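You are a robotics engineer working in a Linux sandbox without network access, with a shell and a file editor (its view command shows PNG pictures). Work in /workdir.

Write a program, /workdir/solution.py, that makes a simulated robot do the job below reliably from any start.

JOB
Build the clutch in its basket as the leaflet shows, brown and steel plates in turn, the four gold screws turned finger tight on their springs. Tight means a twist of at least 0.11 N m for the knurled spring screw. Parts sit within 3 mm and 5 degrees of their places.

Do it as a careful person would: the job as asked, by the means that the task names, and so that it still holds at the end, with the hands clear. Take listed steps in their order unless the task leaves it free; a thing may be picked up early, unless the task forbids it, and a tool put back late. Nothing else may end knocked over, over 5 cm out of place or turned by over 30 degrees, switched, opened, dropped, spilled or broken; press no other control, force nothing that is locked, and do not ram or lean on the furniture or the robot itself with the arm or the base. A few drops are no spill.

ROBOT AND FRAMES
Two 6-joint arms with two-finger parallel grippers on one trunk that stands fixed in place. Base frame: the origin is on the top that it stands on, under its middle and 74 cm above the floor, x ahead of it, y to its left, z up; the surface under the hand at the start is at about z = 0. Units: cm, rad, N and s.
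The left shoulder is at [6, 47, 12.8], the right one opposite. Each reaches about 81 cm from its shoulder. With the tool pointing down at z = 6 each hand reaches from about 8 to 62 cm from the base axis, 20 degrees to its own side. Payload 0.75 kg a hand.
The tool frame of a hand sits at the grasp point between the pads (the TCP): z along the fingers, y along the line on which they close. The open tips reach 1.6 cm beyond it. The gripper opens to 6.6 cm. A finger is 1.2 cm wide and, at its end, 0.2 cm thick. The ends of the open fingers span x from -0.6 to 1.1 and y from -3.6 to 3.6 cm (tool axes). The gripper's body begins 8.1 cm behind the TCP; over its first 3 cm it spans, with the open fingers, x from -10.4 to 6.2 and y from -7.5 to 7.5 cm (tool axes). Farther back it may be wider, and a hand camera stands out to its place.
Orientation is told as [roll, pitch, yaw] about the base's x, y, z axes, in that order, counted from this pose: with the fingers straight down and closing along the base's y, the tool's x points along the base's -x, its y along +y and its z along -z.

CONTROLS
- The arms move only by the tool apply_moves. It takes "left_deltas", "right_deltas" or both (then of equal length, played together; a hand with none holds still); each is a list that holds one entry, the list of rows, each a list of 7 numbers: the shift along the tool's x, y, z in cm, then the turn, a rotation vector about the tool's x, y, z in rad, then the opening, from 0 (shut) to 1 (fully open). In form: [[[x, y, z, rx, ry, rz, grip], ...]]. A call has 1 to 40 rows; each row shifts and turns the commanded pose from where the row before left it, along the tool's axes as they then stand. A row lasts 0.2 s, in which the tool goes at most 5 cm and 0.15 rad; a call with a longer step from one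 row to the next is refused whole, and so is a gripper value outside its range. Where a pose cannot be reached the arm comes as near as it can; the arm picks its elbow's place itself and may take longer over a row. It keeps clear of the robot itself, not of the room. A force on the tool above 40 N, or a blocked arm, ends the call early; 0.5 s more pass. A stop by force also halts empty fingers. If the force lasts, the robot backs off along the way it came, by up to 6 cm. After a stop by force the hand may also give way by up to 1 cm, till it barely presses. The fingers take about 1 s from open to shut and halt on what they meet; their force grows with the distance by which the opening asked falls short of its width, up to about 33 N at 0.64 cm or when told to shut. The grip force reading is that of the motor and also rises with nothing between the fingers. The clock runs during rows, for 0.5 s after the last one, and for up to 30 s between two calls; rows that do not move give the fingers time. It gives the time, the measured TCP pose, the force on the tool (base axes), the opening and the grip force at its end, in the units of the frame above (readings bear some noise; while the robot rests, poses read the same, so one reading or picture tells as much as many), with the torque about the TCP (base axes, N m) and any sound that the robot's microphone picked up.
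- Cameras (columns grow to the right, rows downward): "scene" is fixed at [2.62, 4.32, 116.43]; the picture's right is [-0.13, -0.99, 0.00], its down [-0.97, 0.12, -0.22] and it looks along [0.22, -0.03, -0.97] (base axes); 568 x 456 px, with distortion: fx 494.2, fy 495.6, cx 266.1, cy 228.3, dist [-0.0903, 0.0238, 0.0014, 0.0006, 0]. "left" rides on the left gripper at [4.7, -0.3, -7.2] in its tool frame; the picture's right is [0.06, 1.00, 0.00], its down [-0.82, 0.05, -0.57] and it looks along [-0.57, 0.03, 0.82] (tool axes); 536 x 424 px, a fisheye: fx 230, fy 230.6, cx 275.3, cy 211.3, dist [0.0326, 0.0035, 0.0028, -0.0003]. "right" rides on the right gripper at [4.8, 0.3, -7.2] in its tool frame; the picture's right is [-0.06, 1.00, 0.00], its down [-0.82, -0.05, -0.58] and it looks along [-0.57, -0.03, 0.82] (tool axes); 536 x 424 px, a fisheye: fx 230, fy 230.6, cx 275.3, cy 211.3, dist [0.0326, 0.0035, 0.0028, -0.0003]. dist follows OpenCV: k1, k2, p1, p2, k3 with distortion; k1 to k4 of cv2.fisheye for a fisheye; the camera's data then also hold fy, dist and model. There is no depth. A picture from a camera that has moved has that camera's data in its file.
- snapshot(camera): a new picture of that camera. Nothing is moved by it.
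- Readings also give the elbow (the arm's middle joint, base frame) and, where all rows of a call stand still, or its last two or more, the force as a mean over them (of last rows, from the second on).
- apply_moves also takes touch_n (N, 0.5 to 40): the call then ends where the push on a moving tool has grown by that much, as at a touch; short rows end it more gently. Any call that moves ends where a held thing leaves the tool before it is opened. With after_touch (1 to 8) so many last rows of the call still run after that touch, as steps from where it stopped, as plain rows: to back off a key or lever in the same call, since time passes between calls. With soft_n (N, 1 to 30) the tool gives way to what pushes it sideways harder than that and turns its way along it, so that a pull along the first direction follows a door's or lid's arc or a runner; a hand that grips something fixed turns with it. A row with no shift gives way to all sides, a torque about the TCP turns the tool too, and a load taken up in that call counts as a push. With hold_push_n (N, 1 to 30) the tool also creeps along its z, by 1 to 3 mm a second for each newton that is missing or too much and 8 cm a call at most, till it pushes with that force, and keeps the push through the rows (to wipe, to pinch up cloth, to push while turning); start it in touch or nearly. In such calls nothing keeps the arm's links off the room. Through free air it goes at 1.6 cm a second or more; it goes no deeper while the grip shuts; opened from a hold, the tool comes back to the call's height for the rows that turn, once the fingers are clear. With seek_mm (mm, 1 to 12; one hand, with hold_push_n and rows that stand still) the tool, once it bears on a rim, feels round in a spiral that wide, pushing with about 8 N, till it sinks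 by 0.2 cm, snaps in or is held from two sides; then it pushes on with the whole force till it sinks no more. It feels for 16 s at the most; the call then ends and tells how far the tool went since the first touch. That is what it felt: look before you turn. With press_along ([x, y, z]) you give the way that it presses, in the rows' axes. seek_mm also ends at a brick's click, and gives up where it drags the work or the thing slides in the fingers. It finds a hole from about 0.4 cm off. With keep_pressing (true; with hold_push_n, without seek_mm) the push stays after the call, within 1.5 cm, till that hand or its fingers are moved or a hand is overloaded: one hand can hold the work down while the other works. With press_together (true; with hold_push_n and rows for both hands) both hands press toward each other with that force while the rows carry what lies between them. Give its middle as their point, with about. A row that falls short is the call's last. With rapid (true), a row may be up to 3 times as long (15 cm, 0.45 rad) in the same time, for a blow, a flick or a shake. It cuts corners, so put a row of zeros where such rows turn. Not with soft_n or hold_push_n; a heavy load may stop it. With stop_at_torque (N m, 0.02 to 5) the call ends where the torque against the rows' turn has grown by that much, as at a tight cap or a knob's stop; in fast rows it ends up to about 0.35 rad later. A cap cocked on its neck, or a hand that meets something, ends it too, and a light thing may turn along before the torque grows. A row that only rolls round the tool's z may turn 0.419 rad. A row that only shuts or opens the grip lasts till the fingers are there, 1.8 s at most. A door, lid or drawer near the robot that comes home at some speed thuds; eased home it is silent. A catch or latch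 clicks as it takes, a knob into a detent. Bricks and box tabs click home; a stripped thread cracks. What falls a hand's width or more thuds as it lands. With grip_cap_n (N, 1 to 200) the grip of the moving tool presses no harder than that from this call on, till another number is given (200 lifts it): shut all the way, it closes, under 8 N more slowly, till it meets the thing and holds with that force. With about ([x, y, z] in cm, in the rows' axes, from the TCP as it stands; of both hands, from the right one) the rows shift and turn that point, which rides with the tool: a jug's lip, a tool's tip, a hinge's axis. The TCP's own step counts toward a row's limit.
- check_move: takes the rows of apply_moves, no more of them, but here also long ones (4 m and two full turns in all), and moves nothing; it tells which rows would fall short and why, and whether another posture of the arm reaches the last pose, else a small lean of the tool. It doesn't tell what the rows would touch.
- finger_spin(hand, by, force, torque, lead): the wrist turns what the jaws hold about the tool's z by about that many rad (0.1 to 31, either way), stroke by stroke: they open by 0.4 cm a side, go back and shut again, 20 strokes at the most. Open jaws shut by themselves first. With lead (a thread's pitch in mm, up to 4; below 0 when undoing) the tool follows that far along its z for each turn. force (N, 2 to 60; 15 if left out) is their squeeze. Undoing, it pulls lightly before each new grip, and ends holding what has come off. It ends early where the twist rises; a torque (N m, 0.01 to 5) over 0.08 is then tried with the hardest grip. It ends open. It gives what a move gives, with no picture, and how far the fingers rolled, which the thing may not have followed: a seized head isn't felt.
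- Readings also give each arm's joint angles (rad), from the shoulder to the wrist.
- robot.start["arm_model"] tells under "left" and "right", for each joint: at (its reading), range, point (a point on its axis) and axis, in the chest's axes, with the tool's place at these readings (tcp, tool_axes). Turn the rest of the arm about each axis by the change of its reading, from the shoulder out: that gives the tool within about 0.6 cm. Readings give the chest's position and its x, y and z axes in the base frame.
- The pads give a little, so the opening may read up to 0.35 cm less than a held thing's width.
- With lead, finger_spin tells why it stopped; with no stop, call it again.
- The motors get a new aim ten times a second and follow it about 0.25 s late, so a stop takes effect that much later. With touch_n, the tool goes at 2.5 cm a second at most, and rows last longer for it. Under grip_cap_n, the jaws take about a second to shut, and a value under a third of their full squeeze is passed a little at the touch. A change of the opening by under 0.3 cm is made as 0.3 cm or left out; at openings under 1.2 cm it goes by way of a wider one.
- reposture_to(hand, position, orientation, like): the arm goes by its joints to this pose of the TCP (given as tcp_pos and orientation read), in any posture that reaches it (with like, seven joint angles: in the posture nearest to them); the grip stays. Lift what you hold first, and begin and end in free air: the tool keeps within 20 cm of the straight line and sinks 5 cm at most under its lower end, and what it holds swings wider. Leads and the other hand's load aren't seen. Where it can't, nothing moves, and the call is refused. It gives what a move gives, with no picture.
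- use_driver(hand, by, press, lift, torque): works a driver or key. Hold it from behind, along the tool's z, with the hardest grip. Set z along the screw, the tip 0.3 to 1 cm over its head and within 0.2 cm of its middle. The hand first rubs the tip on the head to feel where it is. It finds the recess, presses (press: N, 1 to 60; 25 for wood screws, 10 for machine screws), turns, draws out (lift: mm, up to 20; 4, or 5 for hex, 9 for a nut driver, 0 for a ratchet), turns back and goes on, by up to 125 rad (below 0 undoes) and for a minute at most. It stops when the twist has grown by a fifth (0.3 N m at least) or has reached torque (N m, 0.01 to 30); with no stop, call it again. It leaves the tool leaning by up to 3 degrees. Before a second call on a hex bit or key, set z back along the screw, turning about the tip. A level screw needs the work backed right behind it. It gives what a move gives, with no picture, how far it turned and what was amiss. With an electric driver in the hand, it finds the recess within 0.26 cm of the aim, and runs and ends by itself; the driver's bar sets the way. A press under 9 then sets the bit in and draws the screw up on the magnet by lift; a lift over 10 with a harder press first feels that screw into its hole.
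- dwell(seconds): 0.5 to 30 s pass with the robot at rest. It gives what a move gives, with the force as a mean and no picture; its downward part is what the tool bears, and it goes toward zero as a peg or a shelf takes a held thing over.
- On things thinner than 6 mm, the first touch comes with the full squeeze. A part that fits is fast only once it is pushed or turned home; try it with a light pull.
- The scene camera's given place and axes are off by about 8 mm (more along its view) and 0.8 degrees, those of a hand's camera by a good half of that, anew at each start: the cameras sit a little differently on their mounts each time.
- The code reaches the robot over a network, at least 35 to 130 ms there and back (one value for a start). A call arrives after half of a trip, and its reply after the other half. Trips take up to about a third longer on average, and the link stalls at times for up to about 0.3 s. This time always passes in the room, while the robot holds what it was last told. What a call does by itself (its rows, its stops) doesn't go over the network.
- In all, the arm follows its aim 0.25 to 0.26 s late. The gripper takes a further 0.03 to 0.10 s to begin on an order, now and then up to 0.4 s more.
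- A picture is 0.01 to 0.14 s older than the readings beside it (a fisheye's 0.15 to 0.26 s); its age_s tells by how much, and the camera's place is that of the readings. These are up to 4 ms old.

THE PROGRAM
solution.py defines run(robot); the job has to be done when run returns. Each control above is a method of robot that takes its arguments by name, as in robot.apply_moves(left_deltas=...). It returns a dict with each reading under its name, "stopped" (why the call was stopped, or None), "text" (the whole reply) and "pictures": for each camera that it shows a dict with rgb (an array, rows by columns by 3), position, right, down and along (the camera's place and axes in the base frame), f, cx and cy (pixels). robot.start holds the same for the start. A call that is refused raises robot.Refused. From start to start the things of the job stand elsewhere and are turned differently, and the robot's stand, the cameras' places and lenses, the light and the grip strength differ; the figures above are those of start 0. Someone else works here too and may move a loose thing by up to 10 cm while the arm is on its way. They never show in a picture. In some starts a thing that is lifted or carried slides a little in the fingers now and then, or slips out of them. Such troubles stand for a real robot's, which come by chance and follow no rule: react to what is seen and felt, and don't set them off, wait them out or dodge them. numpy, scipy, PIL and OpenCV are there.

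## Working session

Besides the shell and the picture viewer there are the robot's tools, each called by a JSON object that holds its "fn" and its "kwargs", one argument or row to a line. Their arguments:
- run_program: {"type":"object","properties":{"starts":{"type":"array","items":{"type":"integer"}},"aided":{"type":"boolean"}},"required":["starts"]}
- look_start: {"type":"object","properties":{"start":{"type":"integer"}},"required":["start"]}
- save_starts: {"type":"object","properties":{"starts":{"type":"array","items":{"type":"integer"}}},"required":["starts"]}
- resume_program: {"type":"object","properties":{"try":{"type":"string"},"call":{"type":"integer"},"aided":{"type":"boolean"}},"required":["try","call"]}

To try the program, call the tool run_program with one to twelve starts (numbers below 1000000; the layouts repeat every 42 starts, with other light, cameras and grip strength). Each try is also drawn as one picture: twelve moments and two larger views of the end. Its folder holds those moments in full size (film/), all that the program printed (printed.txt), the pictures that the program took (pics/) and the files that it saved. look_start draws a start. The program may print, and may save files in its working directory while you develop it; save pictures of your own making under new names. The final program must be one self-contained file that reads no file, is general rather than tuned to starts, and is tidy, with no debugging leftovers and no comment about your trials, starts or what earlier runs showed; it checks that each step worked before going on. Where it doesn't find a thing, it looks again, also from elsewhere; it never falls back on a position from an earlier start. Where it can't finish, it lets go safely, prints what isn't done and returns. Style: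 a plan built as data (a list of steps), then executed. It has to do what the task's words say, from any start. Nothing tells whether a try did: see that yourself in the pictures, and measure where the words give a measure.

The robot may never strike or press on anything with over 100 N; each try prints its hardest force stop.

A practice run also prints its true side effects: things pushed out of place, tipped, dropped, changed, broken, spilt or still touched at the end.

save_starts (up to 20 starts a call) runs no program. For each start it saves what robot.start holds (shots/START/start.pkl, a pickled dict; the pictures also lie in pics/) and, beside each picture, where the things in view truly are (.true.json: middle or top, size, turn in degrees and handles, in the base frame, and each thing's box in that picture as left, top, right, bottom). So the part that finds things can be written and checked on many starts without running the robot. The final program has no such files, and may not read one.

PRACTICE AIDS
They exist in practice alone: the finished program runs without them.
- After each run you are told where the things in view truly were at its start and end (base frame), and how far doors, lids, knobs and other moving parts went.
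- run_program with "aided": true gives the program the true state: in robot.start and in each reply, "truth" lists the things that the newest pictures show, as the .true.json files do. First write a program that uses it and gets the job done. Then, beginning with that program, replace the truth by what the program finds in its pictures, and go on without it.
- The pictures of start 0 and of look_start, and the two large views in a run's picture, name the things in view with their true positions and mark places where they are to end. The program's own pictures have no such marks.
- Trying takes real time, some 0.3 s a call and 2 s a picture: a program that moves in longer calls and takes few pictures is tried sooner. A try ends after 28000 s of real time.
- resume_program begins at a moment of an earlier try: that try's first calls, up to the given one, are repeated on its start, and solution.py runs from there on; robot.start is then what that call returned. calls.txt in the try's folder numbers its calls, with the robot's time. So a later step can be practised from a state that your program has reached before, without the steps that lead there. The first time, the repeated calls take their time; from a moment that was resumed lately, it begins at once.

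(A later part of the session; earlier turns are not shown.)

```bash
cd /workdir; cat src/46_fallen.py src/50_world.py
```

```text
# ---------------------------------------------------------------- finding a plate that has fallen onto other things

LEVELS = np.arange(0, 12, 0.1)


def relief(things, floor):
    """How high the things stand over points of the table."""
    heights = np.zeros(floor.shape[:-1], np.float32)
    for thing in things:
        near = np.linalg.norm((floor - thing.pose[:3, 3])[..., :2], axis=-1) < thing.shape.size
        columns = carry(inverse(thing.pose), floor[near][:, None] + LEVELS[:, None] * Z)
        heights[near] = np.maximum(heights[near], (thing.shape.inside(columns) * LEVELS).max(1))
    return heights


def resting_states(part, low, high, things):
    """The ways in which a plate can lie on the things: its place (x, y, z) and its lean (about x and y)."""
    cell, reach = 0.35, 19
    floor = lattice(np.arange(low[0], high[0], cell), np.arange(low[1], high[1], cell), [0])[:, :, 0]
    middles = floor[reach:-reach, reach:-reach]
    windows = np.lib.stride_tricks.sliding_window_view(relief(things, floor), middles.shape[:2])
    underside = lattice(*2 * [np.arange(-6.3, 6.4, 0.45)], [0]).reshape(-1, 3)
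    underside = underside[part.distance(underside) < 0.08]
    leans = lattice(*2 * [0.08 * np.arange(-17, 18)], [0])[:, :, 0]
    heights = np.empty(leans.shape[:2] + middles.shape[:2], np.float32)
    for index in np.ndindex(leans.shape[:2]):
        offsets = (underside @ rot(leans[index]).T).astype(np.float32)
        rows, columns = np.rint(offsets[:, :2] / cell).astype(int).T + reach
        heights[index] = (windows[rows, columns] - offsets[:, 2, None, None]).max(0)
    steady = (heights < ndimage.minimum_filter(heights, (3, 3, 1, 1)) + 0.05) & (np.linalg.norm(leans, axis=2) < 1.3)[..., None, None]
    a, b, i, j = np.nonzero(steady)
    return np.c_[middles[i, j, :2], heights[a, b, i, j], leans[a, b, :2]]


class Evidence:
    """For each cell of a space, how much the pictures agree on an edge and on a plate's colour there."""

    def __init__(self, views, part, low, high, others):
        self.origin, layers = np.r_[low, 0], []
        for z in np.arange(0, LEVELS[-1], Chart.CELL):
            chart = Chart(views, low, high, z)
            taken = sum(other.distance(chart.points) < 0.4 for other in others if isinstance(other.shape, Plate) and abs(other.core[2] - z) < 3)
            layers.append(np.stack([chart.of(sharp), chart.of(part.colours[0])], -1) * np.equal(taken, 0)[..., None])
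        self.cells = np.stack(layers, 2).astype(np.float32)
        self.marks = np.vstack([arc(radius, part.solids[0].high, 24).points for radius, *_ in part.circles])
        self.weights = np.repeat(np.array(part.circles)[:, 1:] * [1, 0.5], 24, 0) / 24

    def rate(self, states):
        scores = []
        for batch in np.array_split(states, 1 + len(states) // 4000):
            points = self.marks @ Rotation.from_rotvec(np.c_[batch[:, 3:], np.zeros(len(batch))]).as_matrix().transpose(0, 2, 1) + batch[:, None, :3]
            cells = np.clip(np.rint((points - self.origin) / Chart.CELL).astype(int), 0, np.subtract(self.cells.shape[:3], 1))
            scores.append((self.cells[cells[..., 0], cells[..., 1], cells[..., 2]] * self.weights).sum((1, 2)))
        return np.concatenate(scores)

    def climb(self, states):
        """Shake the states, keeping what gets better; gives the best of them, the best first."""
        dice, scores = np.random.default_rng(0), self.rate(states)
        for count, spread in ((4000, 0.25), (1200, 0.15), (400, 0.08)):
            best = np.argsort(-scores)[:count]
            states, scores = states[best], scores[best]
            for _ in range(25):
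                trials = states + spread * dice.normal(size=states.shape) * [1, 1, 1, 0.2, 0.2]
                rated = self.rate(trials)
                states, scores = np.where((rated > scores)[:, None], trials, states), np.maximum(rated, scores)
        return states[np.argsort(-scores)]


def find_fallen(views, part, low, high, others):
    """The likeliest pose of a plate that lies anyhow on the other things, and its score."""
    tried, results = [], []
    for state in Evidence(views, part, low, high, others).climb(resting_states(part, low, high, others)):
        if len(tried) < 8 and all(np.linalg.norm((state - earlier) * [1, 1, 1, 5, 5]) > 1 for earlier in tried):
            tried.append(state)
            results.append(polished(views, part, frame(rot([*state[3:], 0]), state[:3]), others))
    return max((result for result in results if not is_taken(Thing(part, result[0]), others)), key=lambda result: result[1], default=(None, 0))
# ---------------------------------------------------------------- what is on the table, and ways between it

class World:
    def __init__(self, arms, parts):
        self.clutch, self.parts, self.mirages = None, parts, {part: [] for part in parts}
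        self.fixtures = [Thing(MAST, np.eye(4))] + [Thing(ARM_FOOT, shift(*arm.shoulder[:2], 0)) for arm in arms]
        self.forbidden, self.built, self.loose = [], [], []

    @property
    def standing(self):
        return ([self.clutch] if self.clutch else []) + self.fixtures + self.built

    @property
    def things(self):
        return self.standing + self.loose

    def missing(self, part):
        return self.parts.count(part) - sum(thing.shape is part for thing in self.built + self.loose)

    def besides(self, thing):
        return [other for other in self.things if other is not thing]

    def keep_out(self, height, behind):
        """Until the table has been looked over, count it as covered to a height, and as high as the leaflet from some x on."""
        covered = Shape(Block((0, 0, 0), (100, 100, height)), Block((behind + 50, 0, 0), (50, 100, LEAFLET.TOP)))
        self.forbidden = [Thing(OFF_LIMITS, np.eye(4)), Thing(covered, np.eye(4))]

    def gaps(self, balls, skip=None, extra=(), floor=0.0):
        """The balls' distances from the floor (first row) and from each thing that is near."""
        rows = [balls.centres[:, 2] - balls.radii - floor]
        for thing in (*self.things, *self.forbidden, *extra):
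            near = np.linalg.norm(balls.centres - thing.pose[:3, 3], axis=1) - balls.radii < thing.shape.size + 6
            if thing is not skip and near.any():
                rows.append(np.full(len(near), 6.0))
                rows[-1][near] = thing.distance(balls.centres[near]) - balls.radii[near]
        return np.array(rows)


class Rig:
    """Both arms, moving through the room without touching anything."""
    CRUISE, CLUTTER = 13.0, 2.5

    def __init__(self, robot, parts):
        self.robot = robot
        self.arms = [Arm(robot, side) for side in ("right", "left")]
        self.world = World(self.arms, parts)
        self.dice = np.random.default_rng(0)

    def other(self, arm):
        return self.arms[arm is self.arms[0]]

    def other_body(self, arm):
        other = self.other(arm)
        return Thing(Shape(other.hull(other.angles)), np.eye(4))

    def room_at(self, arm, postures):
        hulls = [arm.hull(angles) for angles in postures]
        balls = Balls(np.vstack([hull.centres for hull in hulls]), np.concatenate([hull.radii for hull in hulls]))
        return self.world.gaps(balls, extra=[self.other_body(arm)], floor=self.CLUTTER).min(0).reshape(len(hulls), -1).min(1)

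    @staticmethod
    def raised(arm, pose, by):
        """A pose higher up, drawn in toward the shoulder as far as the arm needs it."""
        inward = -rot(arm.bearing(pose[:3, 3]) * Z) @ X
        poses = (frame(at=by * Z + back * inward) @ pose for back in np.arange(0, 16, 0.5))
        return next((pose for pose in poses if arm.solve(pose) is not None), None)

    def ways(self, arm, goal):
        """Ways to a posture, the plainest first."""
        def above(angles):
            pose = self.raised(arm, arm.tool_at(angles), max(2.0, self.CRUISE - np.min(arm.hull(angles).centres[:, 2])))
            return [] if pose is None else [arm.solve(pose)]

        def drawn_in(angles, height):
            bearing = arm.bearing(arm.tool_at(angles)[:3, 3])
            home = arm.solve(frame(hand_axes(bearing), arm.shoulder * [1, 1, 0] + rot(bearing * Z) @ [27, 0, height]))
            return [] if home is None else [np.r_[home[:5], angles[5]]]

        leave, arrive = above(arm.angles), above(goal)
        yield from ([goal], leave + [goal], arrive + [goal], leave + arrive + [goal])
        for height in (24, 16, 30):
            for first, last in (([], []), (leave, []), ([], arrive), (leave, arrive)):
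                yield first + drawn_in(arm.angles, height) + drawn_in(goal, height) + last + [goal]
        for count in range(240):
            via = arm.angles + (goal - arm.angles) * self.dice.random(6) + 0.25 * self.dice.normal(size=6)
            if arm.strain(arm.tool_at(via)) < 6:
                yield leave * (count % 4 > 1) + [via] + arrive * (count % 2) + [goal]

    def travel(self, arm, pose):
        goal = arm.solve(pose)
        if goal is None:
            raise Trouble(f"the {arm.side} arm cannot reach a pose")
        best, best_lack = None, 1.5
        for count, way in enumerate(self.ways(arm, goal)):
            stops = [arm.angles, *way]
            postures = np.vstack([np.linspace(a, b, 2 + int(np.linalg.norm((b - a) * LEVERS) / 2)) for a, b in zip(stops, stops[1:])])
            gone = np.r_[0, np.cumsum(np.linalg.norm(np.diff(postures, axis=0) * LEVERS, axis=1))]
            room = self.room_at(arm, postures)
            wanted = np.minimum(2.8, np.minimum(room[0] + 0.15 * gone, room[-1] + 0.15 * (gone[-1] - gone)) - 0.2)
            lack = np.max(wanted - room)
            if lack < best_lack and room.min() > min(0.3, room[0] - 0.1, room[-1] - 0.1):
                best, best_lack = way, lack
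            if best_lack <= 0.01 * count:
                break
        if best is None:
            raise Trouble(f"the {arm.side} arm finds no free way")
        arm.follow(best, 3.0 if arm.load else 4.0)

    def park(self, arm):
        outward = np.sign(arm.shoulder[1]) * 0.1
        pose = frame(hand_axes(outward), arm.shoulder * [1, 1, 0] + rot(outward * Z) @ [20, 0, 24])
        if arm.miss(pose) > 4:
            self.travel(arm, pose)

    def rise(self, arm, by):
        """Lift the hand straight up, as far as that goes, and on inward."""
        start = arm.tool
        straight = [height for height in np.arange(by, 0.4, -0.5) if arm.solve(shift(0, 0, height) @ start) is not None]
        if straight:
            arm.move(shift(0, 0, straight[0]) @ start, 0.2, 1, 1.2)
        slanting = self.raised(arm, start, by)
        if (not straight or straight[0] < by - 0.1) and slanting is not None:
            arm.move(slanting, 0.2, 1, 1.2)
```

```bash
cd /workdir; cat src/45_finding.py src/22_parts.py
```

```text
# ---------------------------------------------------------------- finding things in pictures

class Chart:
    """The pictures laid onto a level plane and averaged."""
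    CELL = 0.2

    def __init__(self, views, low, high, z):
        self.points = lattice(np.arange(low[0], high[0], self.CELL), np.arange(low[1], high[1], self.CELL), [z])[:, :, 0]
        self.sheets = []
        for view in views:
            distance = np.linalg.norm(self.points - view.eye, axis=2)
            pixels = view.project(self.points).astype(np.float32)
            weight = view.sample(view.clear, pixels) * ramp((view.eye[2] - z) / distance, 0.3, 0.7) * (30 / distance) ** 3
            self.sheets.append((view, pixels, weight.astype(np.float32)))
        self.cover = sum(weight for _, _, weight in self.sheets)

    def of(self, colour):
        return sum(weight * view.shows(colour, pixels) for view, pixels, weight in self.sheets) / (self.cover + 0.01)

    def matches(self, shape, turns, least):
        """Scores and level poses, the best first, at which the shape's footprint has its colour and the border round it has not."""
        cells = int((shape.size + shape.border) / self.CELL)
        ticks = self.CELL * np.arange(-cells, cells + 1)
        layer, scores = self.of(shape.colours[0]), []
        for turn in turns:
            gap = shape.footprint(lattice(ticks, ticks, [0])[:, :, 0] @ rot(turn * Z))
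            inner, outer = gap < 0, (gap > 0.35 * shape.border) & (gap < shape.border)
            scores.append(cv2.filter2D(layer, -1, inner / inner.sum() - outer / outer.sum(), borderType=cv2.BORDER_REPLICATE))
        best = np.max(scores, 0)
        peaks = np.argwhere((best > least) & (best == ndimage.maximum_filter(best, int(min(shape.size, 6) / self.CELL) | 1)))
        return [(best[i, j], shift(*self.points[i, j]) @ yawed(turns[np.argmax([score[i, j] for score in scores])]))
                for i, j in sorted(peaks, key=lambda peak: -best[tuple(peak)])]


def best_views(views, points, others, count):
    """The nearest views that show most of the points."""
    near = sorted(views, key=lambda view: np.linalg.norm(view.eye - points.mean(0)))
    near = [view for view in near if view.sees(points).mean() > 0.55][:2 * count]
    return [view for view in near if in_sight(view, points, others).mean() > 0.5][:count]


def find_fixtures(views, shape, chart, others):
    fits = []
    for _, guess in chart.matches(shape, shape.turns, 0.12)[:3 * shape.most]:
        pose = frame(guess[:3, :3], guess[:3, 3] * [1, 1, 0])
        chosen = best_views(views, carry(pose, shape.edges(Z)[0][0].points), [], 4)
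        fits.append(fit_edges(chosen, outline_of(shape, others), pose, [1, 1, 0.1, 0.005, 0.005, 0.1], shape.reaches))
    found = []
    for fit in sorted(fits, key=lambda fit: -fit.support):
        if fit.support > 0.55 and fit.count > 60 and all(thing.distance(carry(fit.pose, Z)) > 3 for thing in found + others):
            found.append(Thing(shape, shift(*fit.pose[:2, 3], 0) @ yawed(heading(fit.pose))))
    return found[:shape.most]


class Shadows:
    """How well a part, turned in various ways about its core, covers its colours in the pictures."""

    def __init__(self, views, part, core, turns):
        self.part, self.core, self.turns = part, core, np.array(turns)
        self.marks = [(view, *self.cast(view)) for view in views]

    def cast(self, view):
        """March a sheaf of rays up to the part; gives where each comes nearest, and its weight for each colour."""
        part = self.part
        reach = np.linalg.norm(part.hull.centres - part.core, axis=1).max() + part.margin
        ticks = np.arange(-reach, reach, part.grain)
        sheaf = lattice(ticks, ticks, [0]).reshape(-1, 3)
        sheaf = sheaf[np.linalg.norm(sheaf, axis=1) < reach] @ turn_onto(Z, unit(self.core - view.eye)).T
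        rays = unit(sheaf + self.core - view.eye)
        points, rays = (sheaf - reach * rays) @ self.turns + part.core, rays @ self.turns
        closest, gap = points, np.full(points.shape[:2], np.inf)
        for _ in range(16):
            ahead = part.distance(points)
            closest, gap = np.where((ahead < gap)[..., None], points, closest), np.minimum(gap, ahead)
            points = points + rays * np.maximum(ahead, 0)[..., None]
        struck = np.argmin([solid.distance(closest) for solid in part.solids], 0)
        offsets = (closest - part.core) @ self.turns.transpose(0, 2, 1)
        seen = view.sees(self.core + offsets)
        hits = {colour: seen & (gap < 0.03) & np.array([own is colour for own in part.colours])[struck] for colour in part.colours}
        border = seen & (gap > 0.08) & (gap < part.margin)
        area = hits[part.colours[0]].sum(1, keepdims=True) + 3
        weights = {colour: 1.5 * hit / area for colour, hit in hits.items()}
        weights[part.colours[0]] = hits[part.colours[0]] / area - border / (border.sum(1, keepdims=True) + 3)
        used = np.argsort(gap >= part.margin, axis=1, kind="stable")[:, :(gap < part.margin).sum(1).max()]
        return np.take_along_axis(offsets, used[..., None], 1), {colour: np.take_along_axis(weight, used, 1) for colour, weight in weights.items()}

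    def rate(self, shifts):
        """A score up to about 1 for each shift (rows) and turn (columns)."""
        scores = 0
        for view, offsets, weights in self.marks:
            slides = view.project(self.core + shifts) - view.project(self.core)
            pixels = view.project(self.core + offsets).astype(np.float32) + slides.astype(np.float32)[:, None, None]
            scores += sum(((view.shows(colour, pixels) - 0.3) * weight).sum(2) for colour, weight in weights.items())
        lowest = [self.part.lowest(self.pose(turn)) for turn in self.turns] + shifts[:, 2:]
        return scores / len(self.marks) - 0.5 * np.maximum(-0.15 - lowest, 0)

    def pose(self, turn, moved=0.0):
        return frame(turn, self.core + moved - turn @ self.part.core)

    def best(self, step, across, upward, count=1):
        """The best poses and their scores within some steps, no two turned alike."""
        level = step * np.arange(-across, across + 1)
        shifts = lattice(level, level, step * np.arange(-upward, upward + 1)).reshape(-1, 3)
        scores = self.rate(shifts) - 0.01 * np.linalg.norm(shifts, axis=1, keepdims=True)
        chosen = []
        for k in np.argsort(-scores.max(0)):
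            if len(chosen) < count and all(self.turns[k][:, 2] @ self.turns[j][:, 2] < np.cos(self.part.unlike) for j in chosen):
                chosen.append(k)
        return [(self.pose(self.turns[k], shifts[scores[:, k].argmax()]), scores[:, k].max()) for k in chosen]


def refit(view, thing, others, pivot, sigma, reaches):
    """Fit a thing to a picture; sigma is the doubt in its pose, along and about the axes of a pivot."""
    offset, outline = inverse(pivot) @ thing.pose, outline_of(thing.shape, others)
    fit = fit_edges([view], lambda view, pose: [(edges.moved(offset), judge) for edges, judge in outline(view, pose @ offset)], pivot, sigma, reaches)
    return replace(fit, pose=fit.pose @ offset)


def fit_held(view, part, held, slides, swings):
    """The best fit of a part in the fingers, tried up to some steps of sliding and swinging from where it was held."""
    pad = view.tool @ frame(at=PAD)
    fits = []
    for slide, swing in product(range(-slides, slides + 1), range(-swings, swings + 1)):
        guess = Thing(part, pad @ nudge([0.1 * slide, 0, 0.05 * slide, 0, 0.065 * swing, 0]) @ frame(at=-PAD) @ held)
        fit = refit(view, guess, [], pad, [0.12, 0.04, 0.07 + 0.04 * slides, 0.03, 0.06, 0.03], part.reaches)
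        fits.append((fit.support * min(1, fit.count / 30) - 0.01 * np.hypot(slide, swing), fit))
    return max(fits, key=lambda entry: entry[0])[1]


def shadow_score(views, part, pose):
    return Shadows(views, part, carry(pose, part.core), [pose[:3, :3]]).rate(np.zeros((1, 3)))[0, 0]


def face_colour(views, part, pose, others):
    """How much of its usual colour the pictures show on a part's upper face."""
    face = carry(pose, part.face)
    shown = [view.shows(part.colours[0], view.project(face[in_sight(view, face, others)]))
             for view in views if unit(view.eye - pose[:3, 3]) @ pose[:3, 2] > 0.3]
    return sum(map(np.sum, shown)) / (part.coloured * sum(map(len, shown)) + 1)


def likeness(views, part, fit, others):
    """A score up to about 1. A plate need not stand out by its colour, for it may lie on bare metal."""
    score = (1 - part.edge_share) * shadow_score(views, part, fit.pose) + part.edge_share * fit.support
    return max(score, (fit.support - 0.1) * ramp(face_colour(views, part, fit.pose, others), 0.3, 0.8)) if part.folds else score


def keyed(views, part, pose):
    """A plate's pose, turned about its axis until its tabs, teeth or holes meet the pictures."""
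    marks = [(view, *part.edges(carry(inverse(pose), view.eye))[-1]) for view in views]
    turns = [pose[:3, :3] @ rot(turn * Z) for turn in np.arange(0, 2 * np.pi / part.folds, 0.045)]
    shadows = Shadows(views, part, carry(pose, part.core), turns)
    edges = [np.mean([find_edges(view, edges.moved(shadows.pose(turn)), 2, judge)[2].mean() for view, edges, judge in marks]) for turn in turns]
    return shadows.pose(turns[np.argmax(edges + 2 * shadows.rate(np.zeros((1, 3)))[0])])


def agreed(views, part, pose, others):
    """Each picture is a little off by itself, so the place is the mean of what they show singly."""
    depth = 0.02 if part is SPRING else 0.5
    fits = [fit_edges([view], outline_of(part, others), pose, [0.4, 0.4, depth, 0.01, 0.01, 0.01], (3, 2, 1.5)) for view in views]
    weights = [np.linalg.inv(fit.covariance[:3, :3] + 0.12 ** 2 * np.eye(3)) for fit in fits]
    return pose @ frame(at=np.linalg.solve(sum(weights), sum(weight @ difference(pose, fit.pose)[:3] for weight, fit in zip(weights, fits))))


def polished(views, part, pose, others):
    """A part's pose fitted to the pictures' edges from close to it; and a score up to about 1."""
    sigma = [0.2, 0.2, 0.2, 0.12, 0.12, 0.05]
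    if part.folds:
        pose = keyed(views, part, fit_edges(views, outline_of(part, others, slice(1)), pose, sigma, (5, 3, 2)).pose)
    fit = fit_edges(views, outline_of(part, others), pose, sigma, (4, 3, 2, 1.5))
    return fit.pose, likeness(views, part, fit, others)


def locate(views, part, guess, others, finely=True):
    """The pose of a part whose core lies near the guess, turned in any way; and a score up to about 1."""
    pose, steps = guess, round(1 / part.grain)
    for _ in range(1 + finely):
        (pose, score), = Shadows(views, part, carry(pose, part.core), [pose[:3, :3]]).best(1.5 * part.grain, steps, steps)
        if score > 0.5:
            break
    results = [polished(views, part, guess, others) if finely and part.folds else (pose, 0.0)]
    turns = [turn_onto(guess[:3, 2], axis) @ guess[:3, :3] for axis in part.axes]
    guesses = Shadows(views, part, carry(pose, part.core), turns).best(part.grain, 1, 1, part.guesses if finely else 1) if score > 0.12 else []
    for pose, _ in guesses:
        (pose, score), = Shadows(views, part, carry(pose, part.core), [pose[:3, :3]]).best(part.grain / 2, 3, 3)
        if finely or part.folds:
            pose, score = polished(views, part, pose, others)
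        results.append((pose, score))
        if len(results) > 4 and max(score for _, score in results) > 0.86:
            break
    pose, score = max(results, key=lambda result: result[1] + 0.04 * part.is_steady(result[0]))
    return (agreed(views, part, pose, others) if finely else pose), score


def is_taken(thing, others):
    """Whether other things already fill the place of a thing."""
    if isinstance(thing.shape, SmallPart):
        return any(other.distance(thing.core) < 0.35 or (other.shape is SPRING and np.linalg.norm(other.core - thing.core) < 1.2) for other in others)
    return any(np.mean(other.distance(carry(thing.pose, thing.shape.face)) < 0.35) > 0.4 for other in others)


def find_parts(views, part, charts, others, count, rejected=()):
    """Up to count such parts beside the other things, the surest first."""
    found, tried = [], list(rejected)
    for _, guess in sorted((match for chart in charts for match in chart.matches(part, [0.0], 0.14)), key=lambda match: -match[0]):
        thing = Thing(part, guess @ frame(at=-part.core))
        known = others + [earlier for earlier, _ in found]
        if is_taken(thing, known) or any(apart(guess, earlier) < 1.3 for earlier in tried):
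            continue
        if len(tried) > len(rejected) + count + 6 or sum(score > 0.62 for _, score in found) >= count:
            break
        tried.append(guess)
        chosen = best_views(views, thing.rims, others, 4)
        if len(chosen) > 1:
            thing.pose, score = locate(chosen, part, thing.pose, others, finely=False)
            if score > part.least_score and not is_taken(thing, known):
                found.append((thing, score))
    return [thing for thing, _ in sorted(found, key=lambda entry: -entry[1])[:count]]
# ---------------------------------------------------------------- the parts (z is up as they are built in)

POSTS = 1.905 * np.array([[1, 1], [-1, 1], [-1, -1], [1, -1]])


@dataclass(eq=False)
class Grip:
    """A way to hold a part: the tool's pose in the part's frame."""
    pose: np.ndarray
    width: float
    cost: float
    upper: bool = True
    on_table: bool = False


def both_ways(*slants):
    return (0.0, *slants, *np.negative(slants))


class Part(Shape):
    """A loose part. Its first solid has its main colour; stances are the leans at which it stays put."""
    stances = (0.0,)
    squeeze, clear_support, coloured = 200, 0.6, 1.0

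    def __init__(self):
        super().__init__()
        self.symmetries = [yawed(2 * np.pi * k / (self.folds or 24)) for k in range(self.folds or 24)]
        self.hull = Balls.at(np.vstack([arc(solid.radius, z, 8 + 2 * int(solid.radius)).points
                                        for solid in self.solids for z in (solid.low, solid.high)]))
        main = self.solids[0]
        self.face = arc(max(main.radius - 0.58, (main.radius + main.bore) / 2), main.high, 37).points
        self.grips = list(self.list_grips())

    def is_steady(self, pose):
        return min(abs(lean(pose) - stance) for stance in self.stances) < 0.15

    def lowest(self, pose):
        """The height of its lowest point."""
        return pose[2, 3] + min(z * pose[2, 2] - solid.radius * np.sin(lean(pose)) for solid in self.solids for z in (solid.low, solid.high))


class Plate(Part):
    """Its circles are those on its face: the radius, and how much an edge and its colour count there."""
    grain, margin, border, unlike, guesses, edge_share, least_score = 0.3, 0.7, 1.5, 0.2, 4, 0.33, 0.5
    leads, reaches = arc(4.5, 0, 4).points, (8, 5, 3, 2, 1.5)
    axes = np.array([Z] + [rot(turn * Z) @ rot(tilt * X) @ Z for tilt, count in ((0.11, 6), (0.22, 12), (0.36, 14))
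                           for turn in np.arange(count) * 2 * np.pi / count])

    def footprint(self, points):
        return self.solids[0].distance(points + self.core)


class Ring(Plate):
    """It is pinched across its band, at one of its holds: angle, inner and outer radius, cost."""
    INNER, OUTER = 4.33, 5.5
    circles = (3.7, 0, -0.5), (INNER, 0.5, 0), (4.92, -1, 1), (OUTER, 0.5, 0), (6.1, 0, -0.5)

    def list_grips(self):
        for angle, inner, outer, cost in self.holds:
            for side in (-np.pi / 2, np.pi / 2):
                def pinch(slant, tips):
                    return yawed(angle) @ frame(hand_axes(side, slant), ((inner + outer) / 2, 0, tips)) @ frame(at=-TIP)

                for slant in (*both_ways(0.15, 0.3), 0.45, 0.6):
                    yield Grip(pinch(slant, -0.15), outer - inner, cost + 2 * abs(slant))
                for slant in both_ways(0.1):
                    yield Grip(pinch(slant, 0.5 * abs(slant)), outer - inner, cost + 4 + 20 * abs(slant), on_table=True)


class BrownPlate(Ring):
    name, folds, core, colours, coloured = "brown plate", 8, 0.15 * Z, (brown, grey), 0.65
    solids = Tube(Ring.OUTER, 0, 0.3, Ring.INNER), Lugs(6.3, 0.04, 0.26, 5.5, folds=8, half=0.59)
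    holds = (0, Ring.INNER, 6.3, 0), (np.pi / 8, Ring.INNER, Ring.OUTER, 1)
    band = arc(5.52, 0.3, 5, 0.25).around(8, np.pi / 8) + arc(Ring.INNER, 0.3, 48).reversed()
    tabs = (line((6.3, -0.59, 0.26), (6.3, 0.59, 0.26), 4) + line((6.3, 0.59, 0.26), (5.5, 0.59, 0.26), 3, 0.25).mirrored()).around(8)

    def edges(self, eye):
        return [(self.band, None), (self.tabs, None)]


class SteelPlate(Ring):
    name, folds, core, colours = "steel plate", 6, 0.1 * Z, (grey, grey)
    solids = Tube(Ring.OUTER, 0, 0.2, Ring.INNER), Lugs(4.4, 0, 0.2, 3.95, folds=6, phase=np.pi / 6, half=0.5)
    holds = (*((angle, Ring.INNER, Ring.OUTER, abs(angle)) for angle in both_ways(np.pi / 12)), (np.pi / 6, 3.95, Ring.OUTER, 1))
    band = arc(Ring.OUTER, 0.2, 56) + arc(Ring.INNER, 0.2, 6, 0.36).around(6).reversed()
    teeth = (line((3.95, 0.5, 0.2), (3.95, -0.5, 0.2), 4) + line((4.33, 0.5, 0.2), (3.95, 0.5, 0.2), 2, 0.35).mirrored()).around(6, np.pi / 6)

    def edges(self, eye):
        return [(self.band, None), (self.teeth, None)]


class PressurePlate(Plate):
    name, folds, core, colours = "pressure plate", 4, 0.6 * Z, (grey, grey)
    solids = disc, boss = Tube(5.5, 0, 0.8), Tube(1.29, 0.8, 2.6)
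    circles = (4.0, -0.5, 0.5), (4.92, -0.5, 0.5), (5.5, 1, 0), (6.3, 0, -1)
    holes = arc(0.61, 0.8, 14, centre=POSTS[0]).around(4) + arc(0.67, 2.6, 14)

    def edges(self, eye):
        return [(self.disc.edges(eye, 48), None), (self.boss.edges(eye, 20), None), (self.holes, darker_inside)]

    def list_grips(self):
        for azimuth in np.arange(6) * np.pi / 12:
            for slant in (*both_ways(0.12, 0.3), 0.45, 0.6, 0.75):
                yield Grip(frame(hand_axes(azimuth, slant), 1.8 * Z) @ frame(at=-PAD), 2 * self.boss.radius, 1.5 * abs(slant - 0.1))


class SmallPart(Part):
    """It is round and has two holds, an upper and a lower one: the solid and the height of the pads."""
    grain, margin, border, unlike, guesses, edge_share, least_score = 0.17, 0.35, 1.5, 0.45, 36, 0.5, 0.3
    folds, leads, reaches = 0, np.zeros((1, 3)), (2.5, 2, 1.5)
    axes = np.array([rot(turn * Z) @ rot(tilt * X) @ Z for tilt in np.linspace(0, np.pi, 11)
                     for turn in np.linspace(0, 2 * np.pi, max(1, round(18 * np.sin(tilt))), endpoint=False)])

    def footprint(self, points):
        return np.linalg.norm(points, axis=-1) - 0.85

    def list_grips(self):
        for (solid, height), way in zip(self.holds, (1, -1)):
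            wider = [other for other in self.solids if other.radius > solid.radius]
            for slant in both_ways(0.12, 0.3, 0.45, 0.6, 0.75, 0.9, 1.1, 1.33, 1.57):
                for z in np.arange(height, solid.high + 0.2 if way > 0 else solid.low - 0.2, 0.05 * way):
                    pose = frame(hand_axes(0, slant + np.pi * (way < 0)), z * Z) @ frame(at=-PAD)
                    if all(other.distance(fingers(2 * solid.radius).moved(pose).centres).min() > 0.2 for other in wider):
                        yield Grip(pose, 2 * solid.radius, abs(slant - 0.1) + 3 * abs(z - height), way > 0)
                        break


class Lifter(SmallPart):
    name, core, colours, stances = "lifter", 1.9 * Z, (grey, grey, grey), (0.0, 1.88)
    solids = pin, flange, stem = Tube(0.58, 1.65, 3.22), Tube(1.11, 1.43, 1.65), Tube(0.37, 0, 1.43)
    holds = (pin, 2.75), (stem, 0.7)

    def edges(self, eye):
        tip = arc(0.457, 3.42, 16)
        return [(self.stem.edges(eye, 12) + self.flange.thin_edges(eye, 32) + self.pin.edges(eye, 20) + tip, None)]


class Spring(SmallPart):
    name, core, colours, stances, squeeze = "spring", 1.2 * Z, (green,), (0.0, np.pi / 2), 15
    solids = coil, = Tube(0.85, 0.06, 2.34, 0.62),
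    holds = (coil, 1.75), (coil, 0.45)
    axes = SmallPart.axes[SmallPart.axes[:, 2] > -0.01]

    def __init__(self):
        super().__init__()
        self.symmetries += [turn @ frame(DOWN, 2 * self.core) for turn in self.symmetries]

    def edges(self, eye):
        (top, top_bore), (bottom, bottom_bore) = wire_ring(eye, 0.727, 0.126, 2.22, 1), wire_ring(eye, 0.727, 0.126, 0.18, -1)
        return [(top + bottom + flanks(eye, 0.854, 0.15, 2.25, 8), green_ends), (top_bore + bottom_bore, None)]


class Screw(SmallPart):
    name, core, colours, stances = "screw", 0.6 * Z, (gold, gold, grey), (np.pi, 1.69, 0.0)
    solids = head, flange, shank = Tube(0.81, 0.15, 1.35), Tube(0.95, 0, 0.15), Tube(0.29, -1.1, 0)
    holds, leads = ((head, 0.75), (shank, -0.6)), np.array([[0, 0, shank.low]])
    clear_support = 0.7

    def edges(self, eye):
        knurl = replace(self.head, radius=0.78)
        head = knurl.rim(eye, knurl.high, 28) + flanks(eye, knurl.radius, knurl.low, knurl.high, 7)
        flange = (arc(0.945, 0, 32), gold_ends) if eye[2] > 0 else (self.flange.thin_edges(eye, 32), None)
        return [(head + self.shank.edges(eye, 16), None), flange]


BROWN, STEEL, PRESSURE_PLATE, LIFTER, SPRING, SCREW = BrownPlate(), SteelPlate(), PressurePlate(), Lifter(), Spring(), Screw()
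PARTS = PRESSURE_PLATE, BROWN, STEEL, SPRING, SCREW, LIFTER
```

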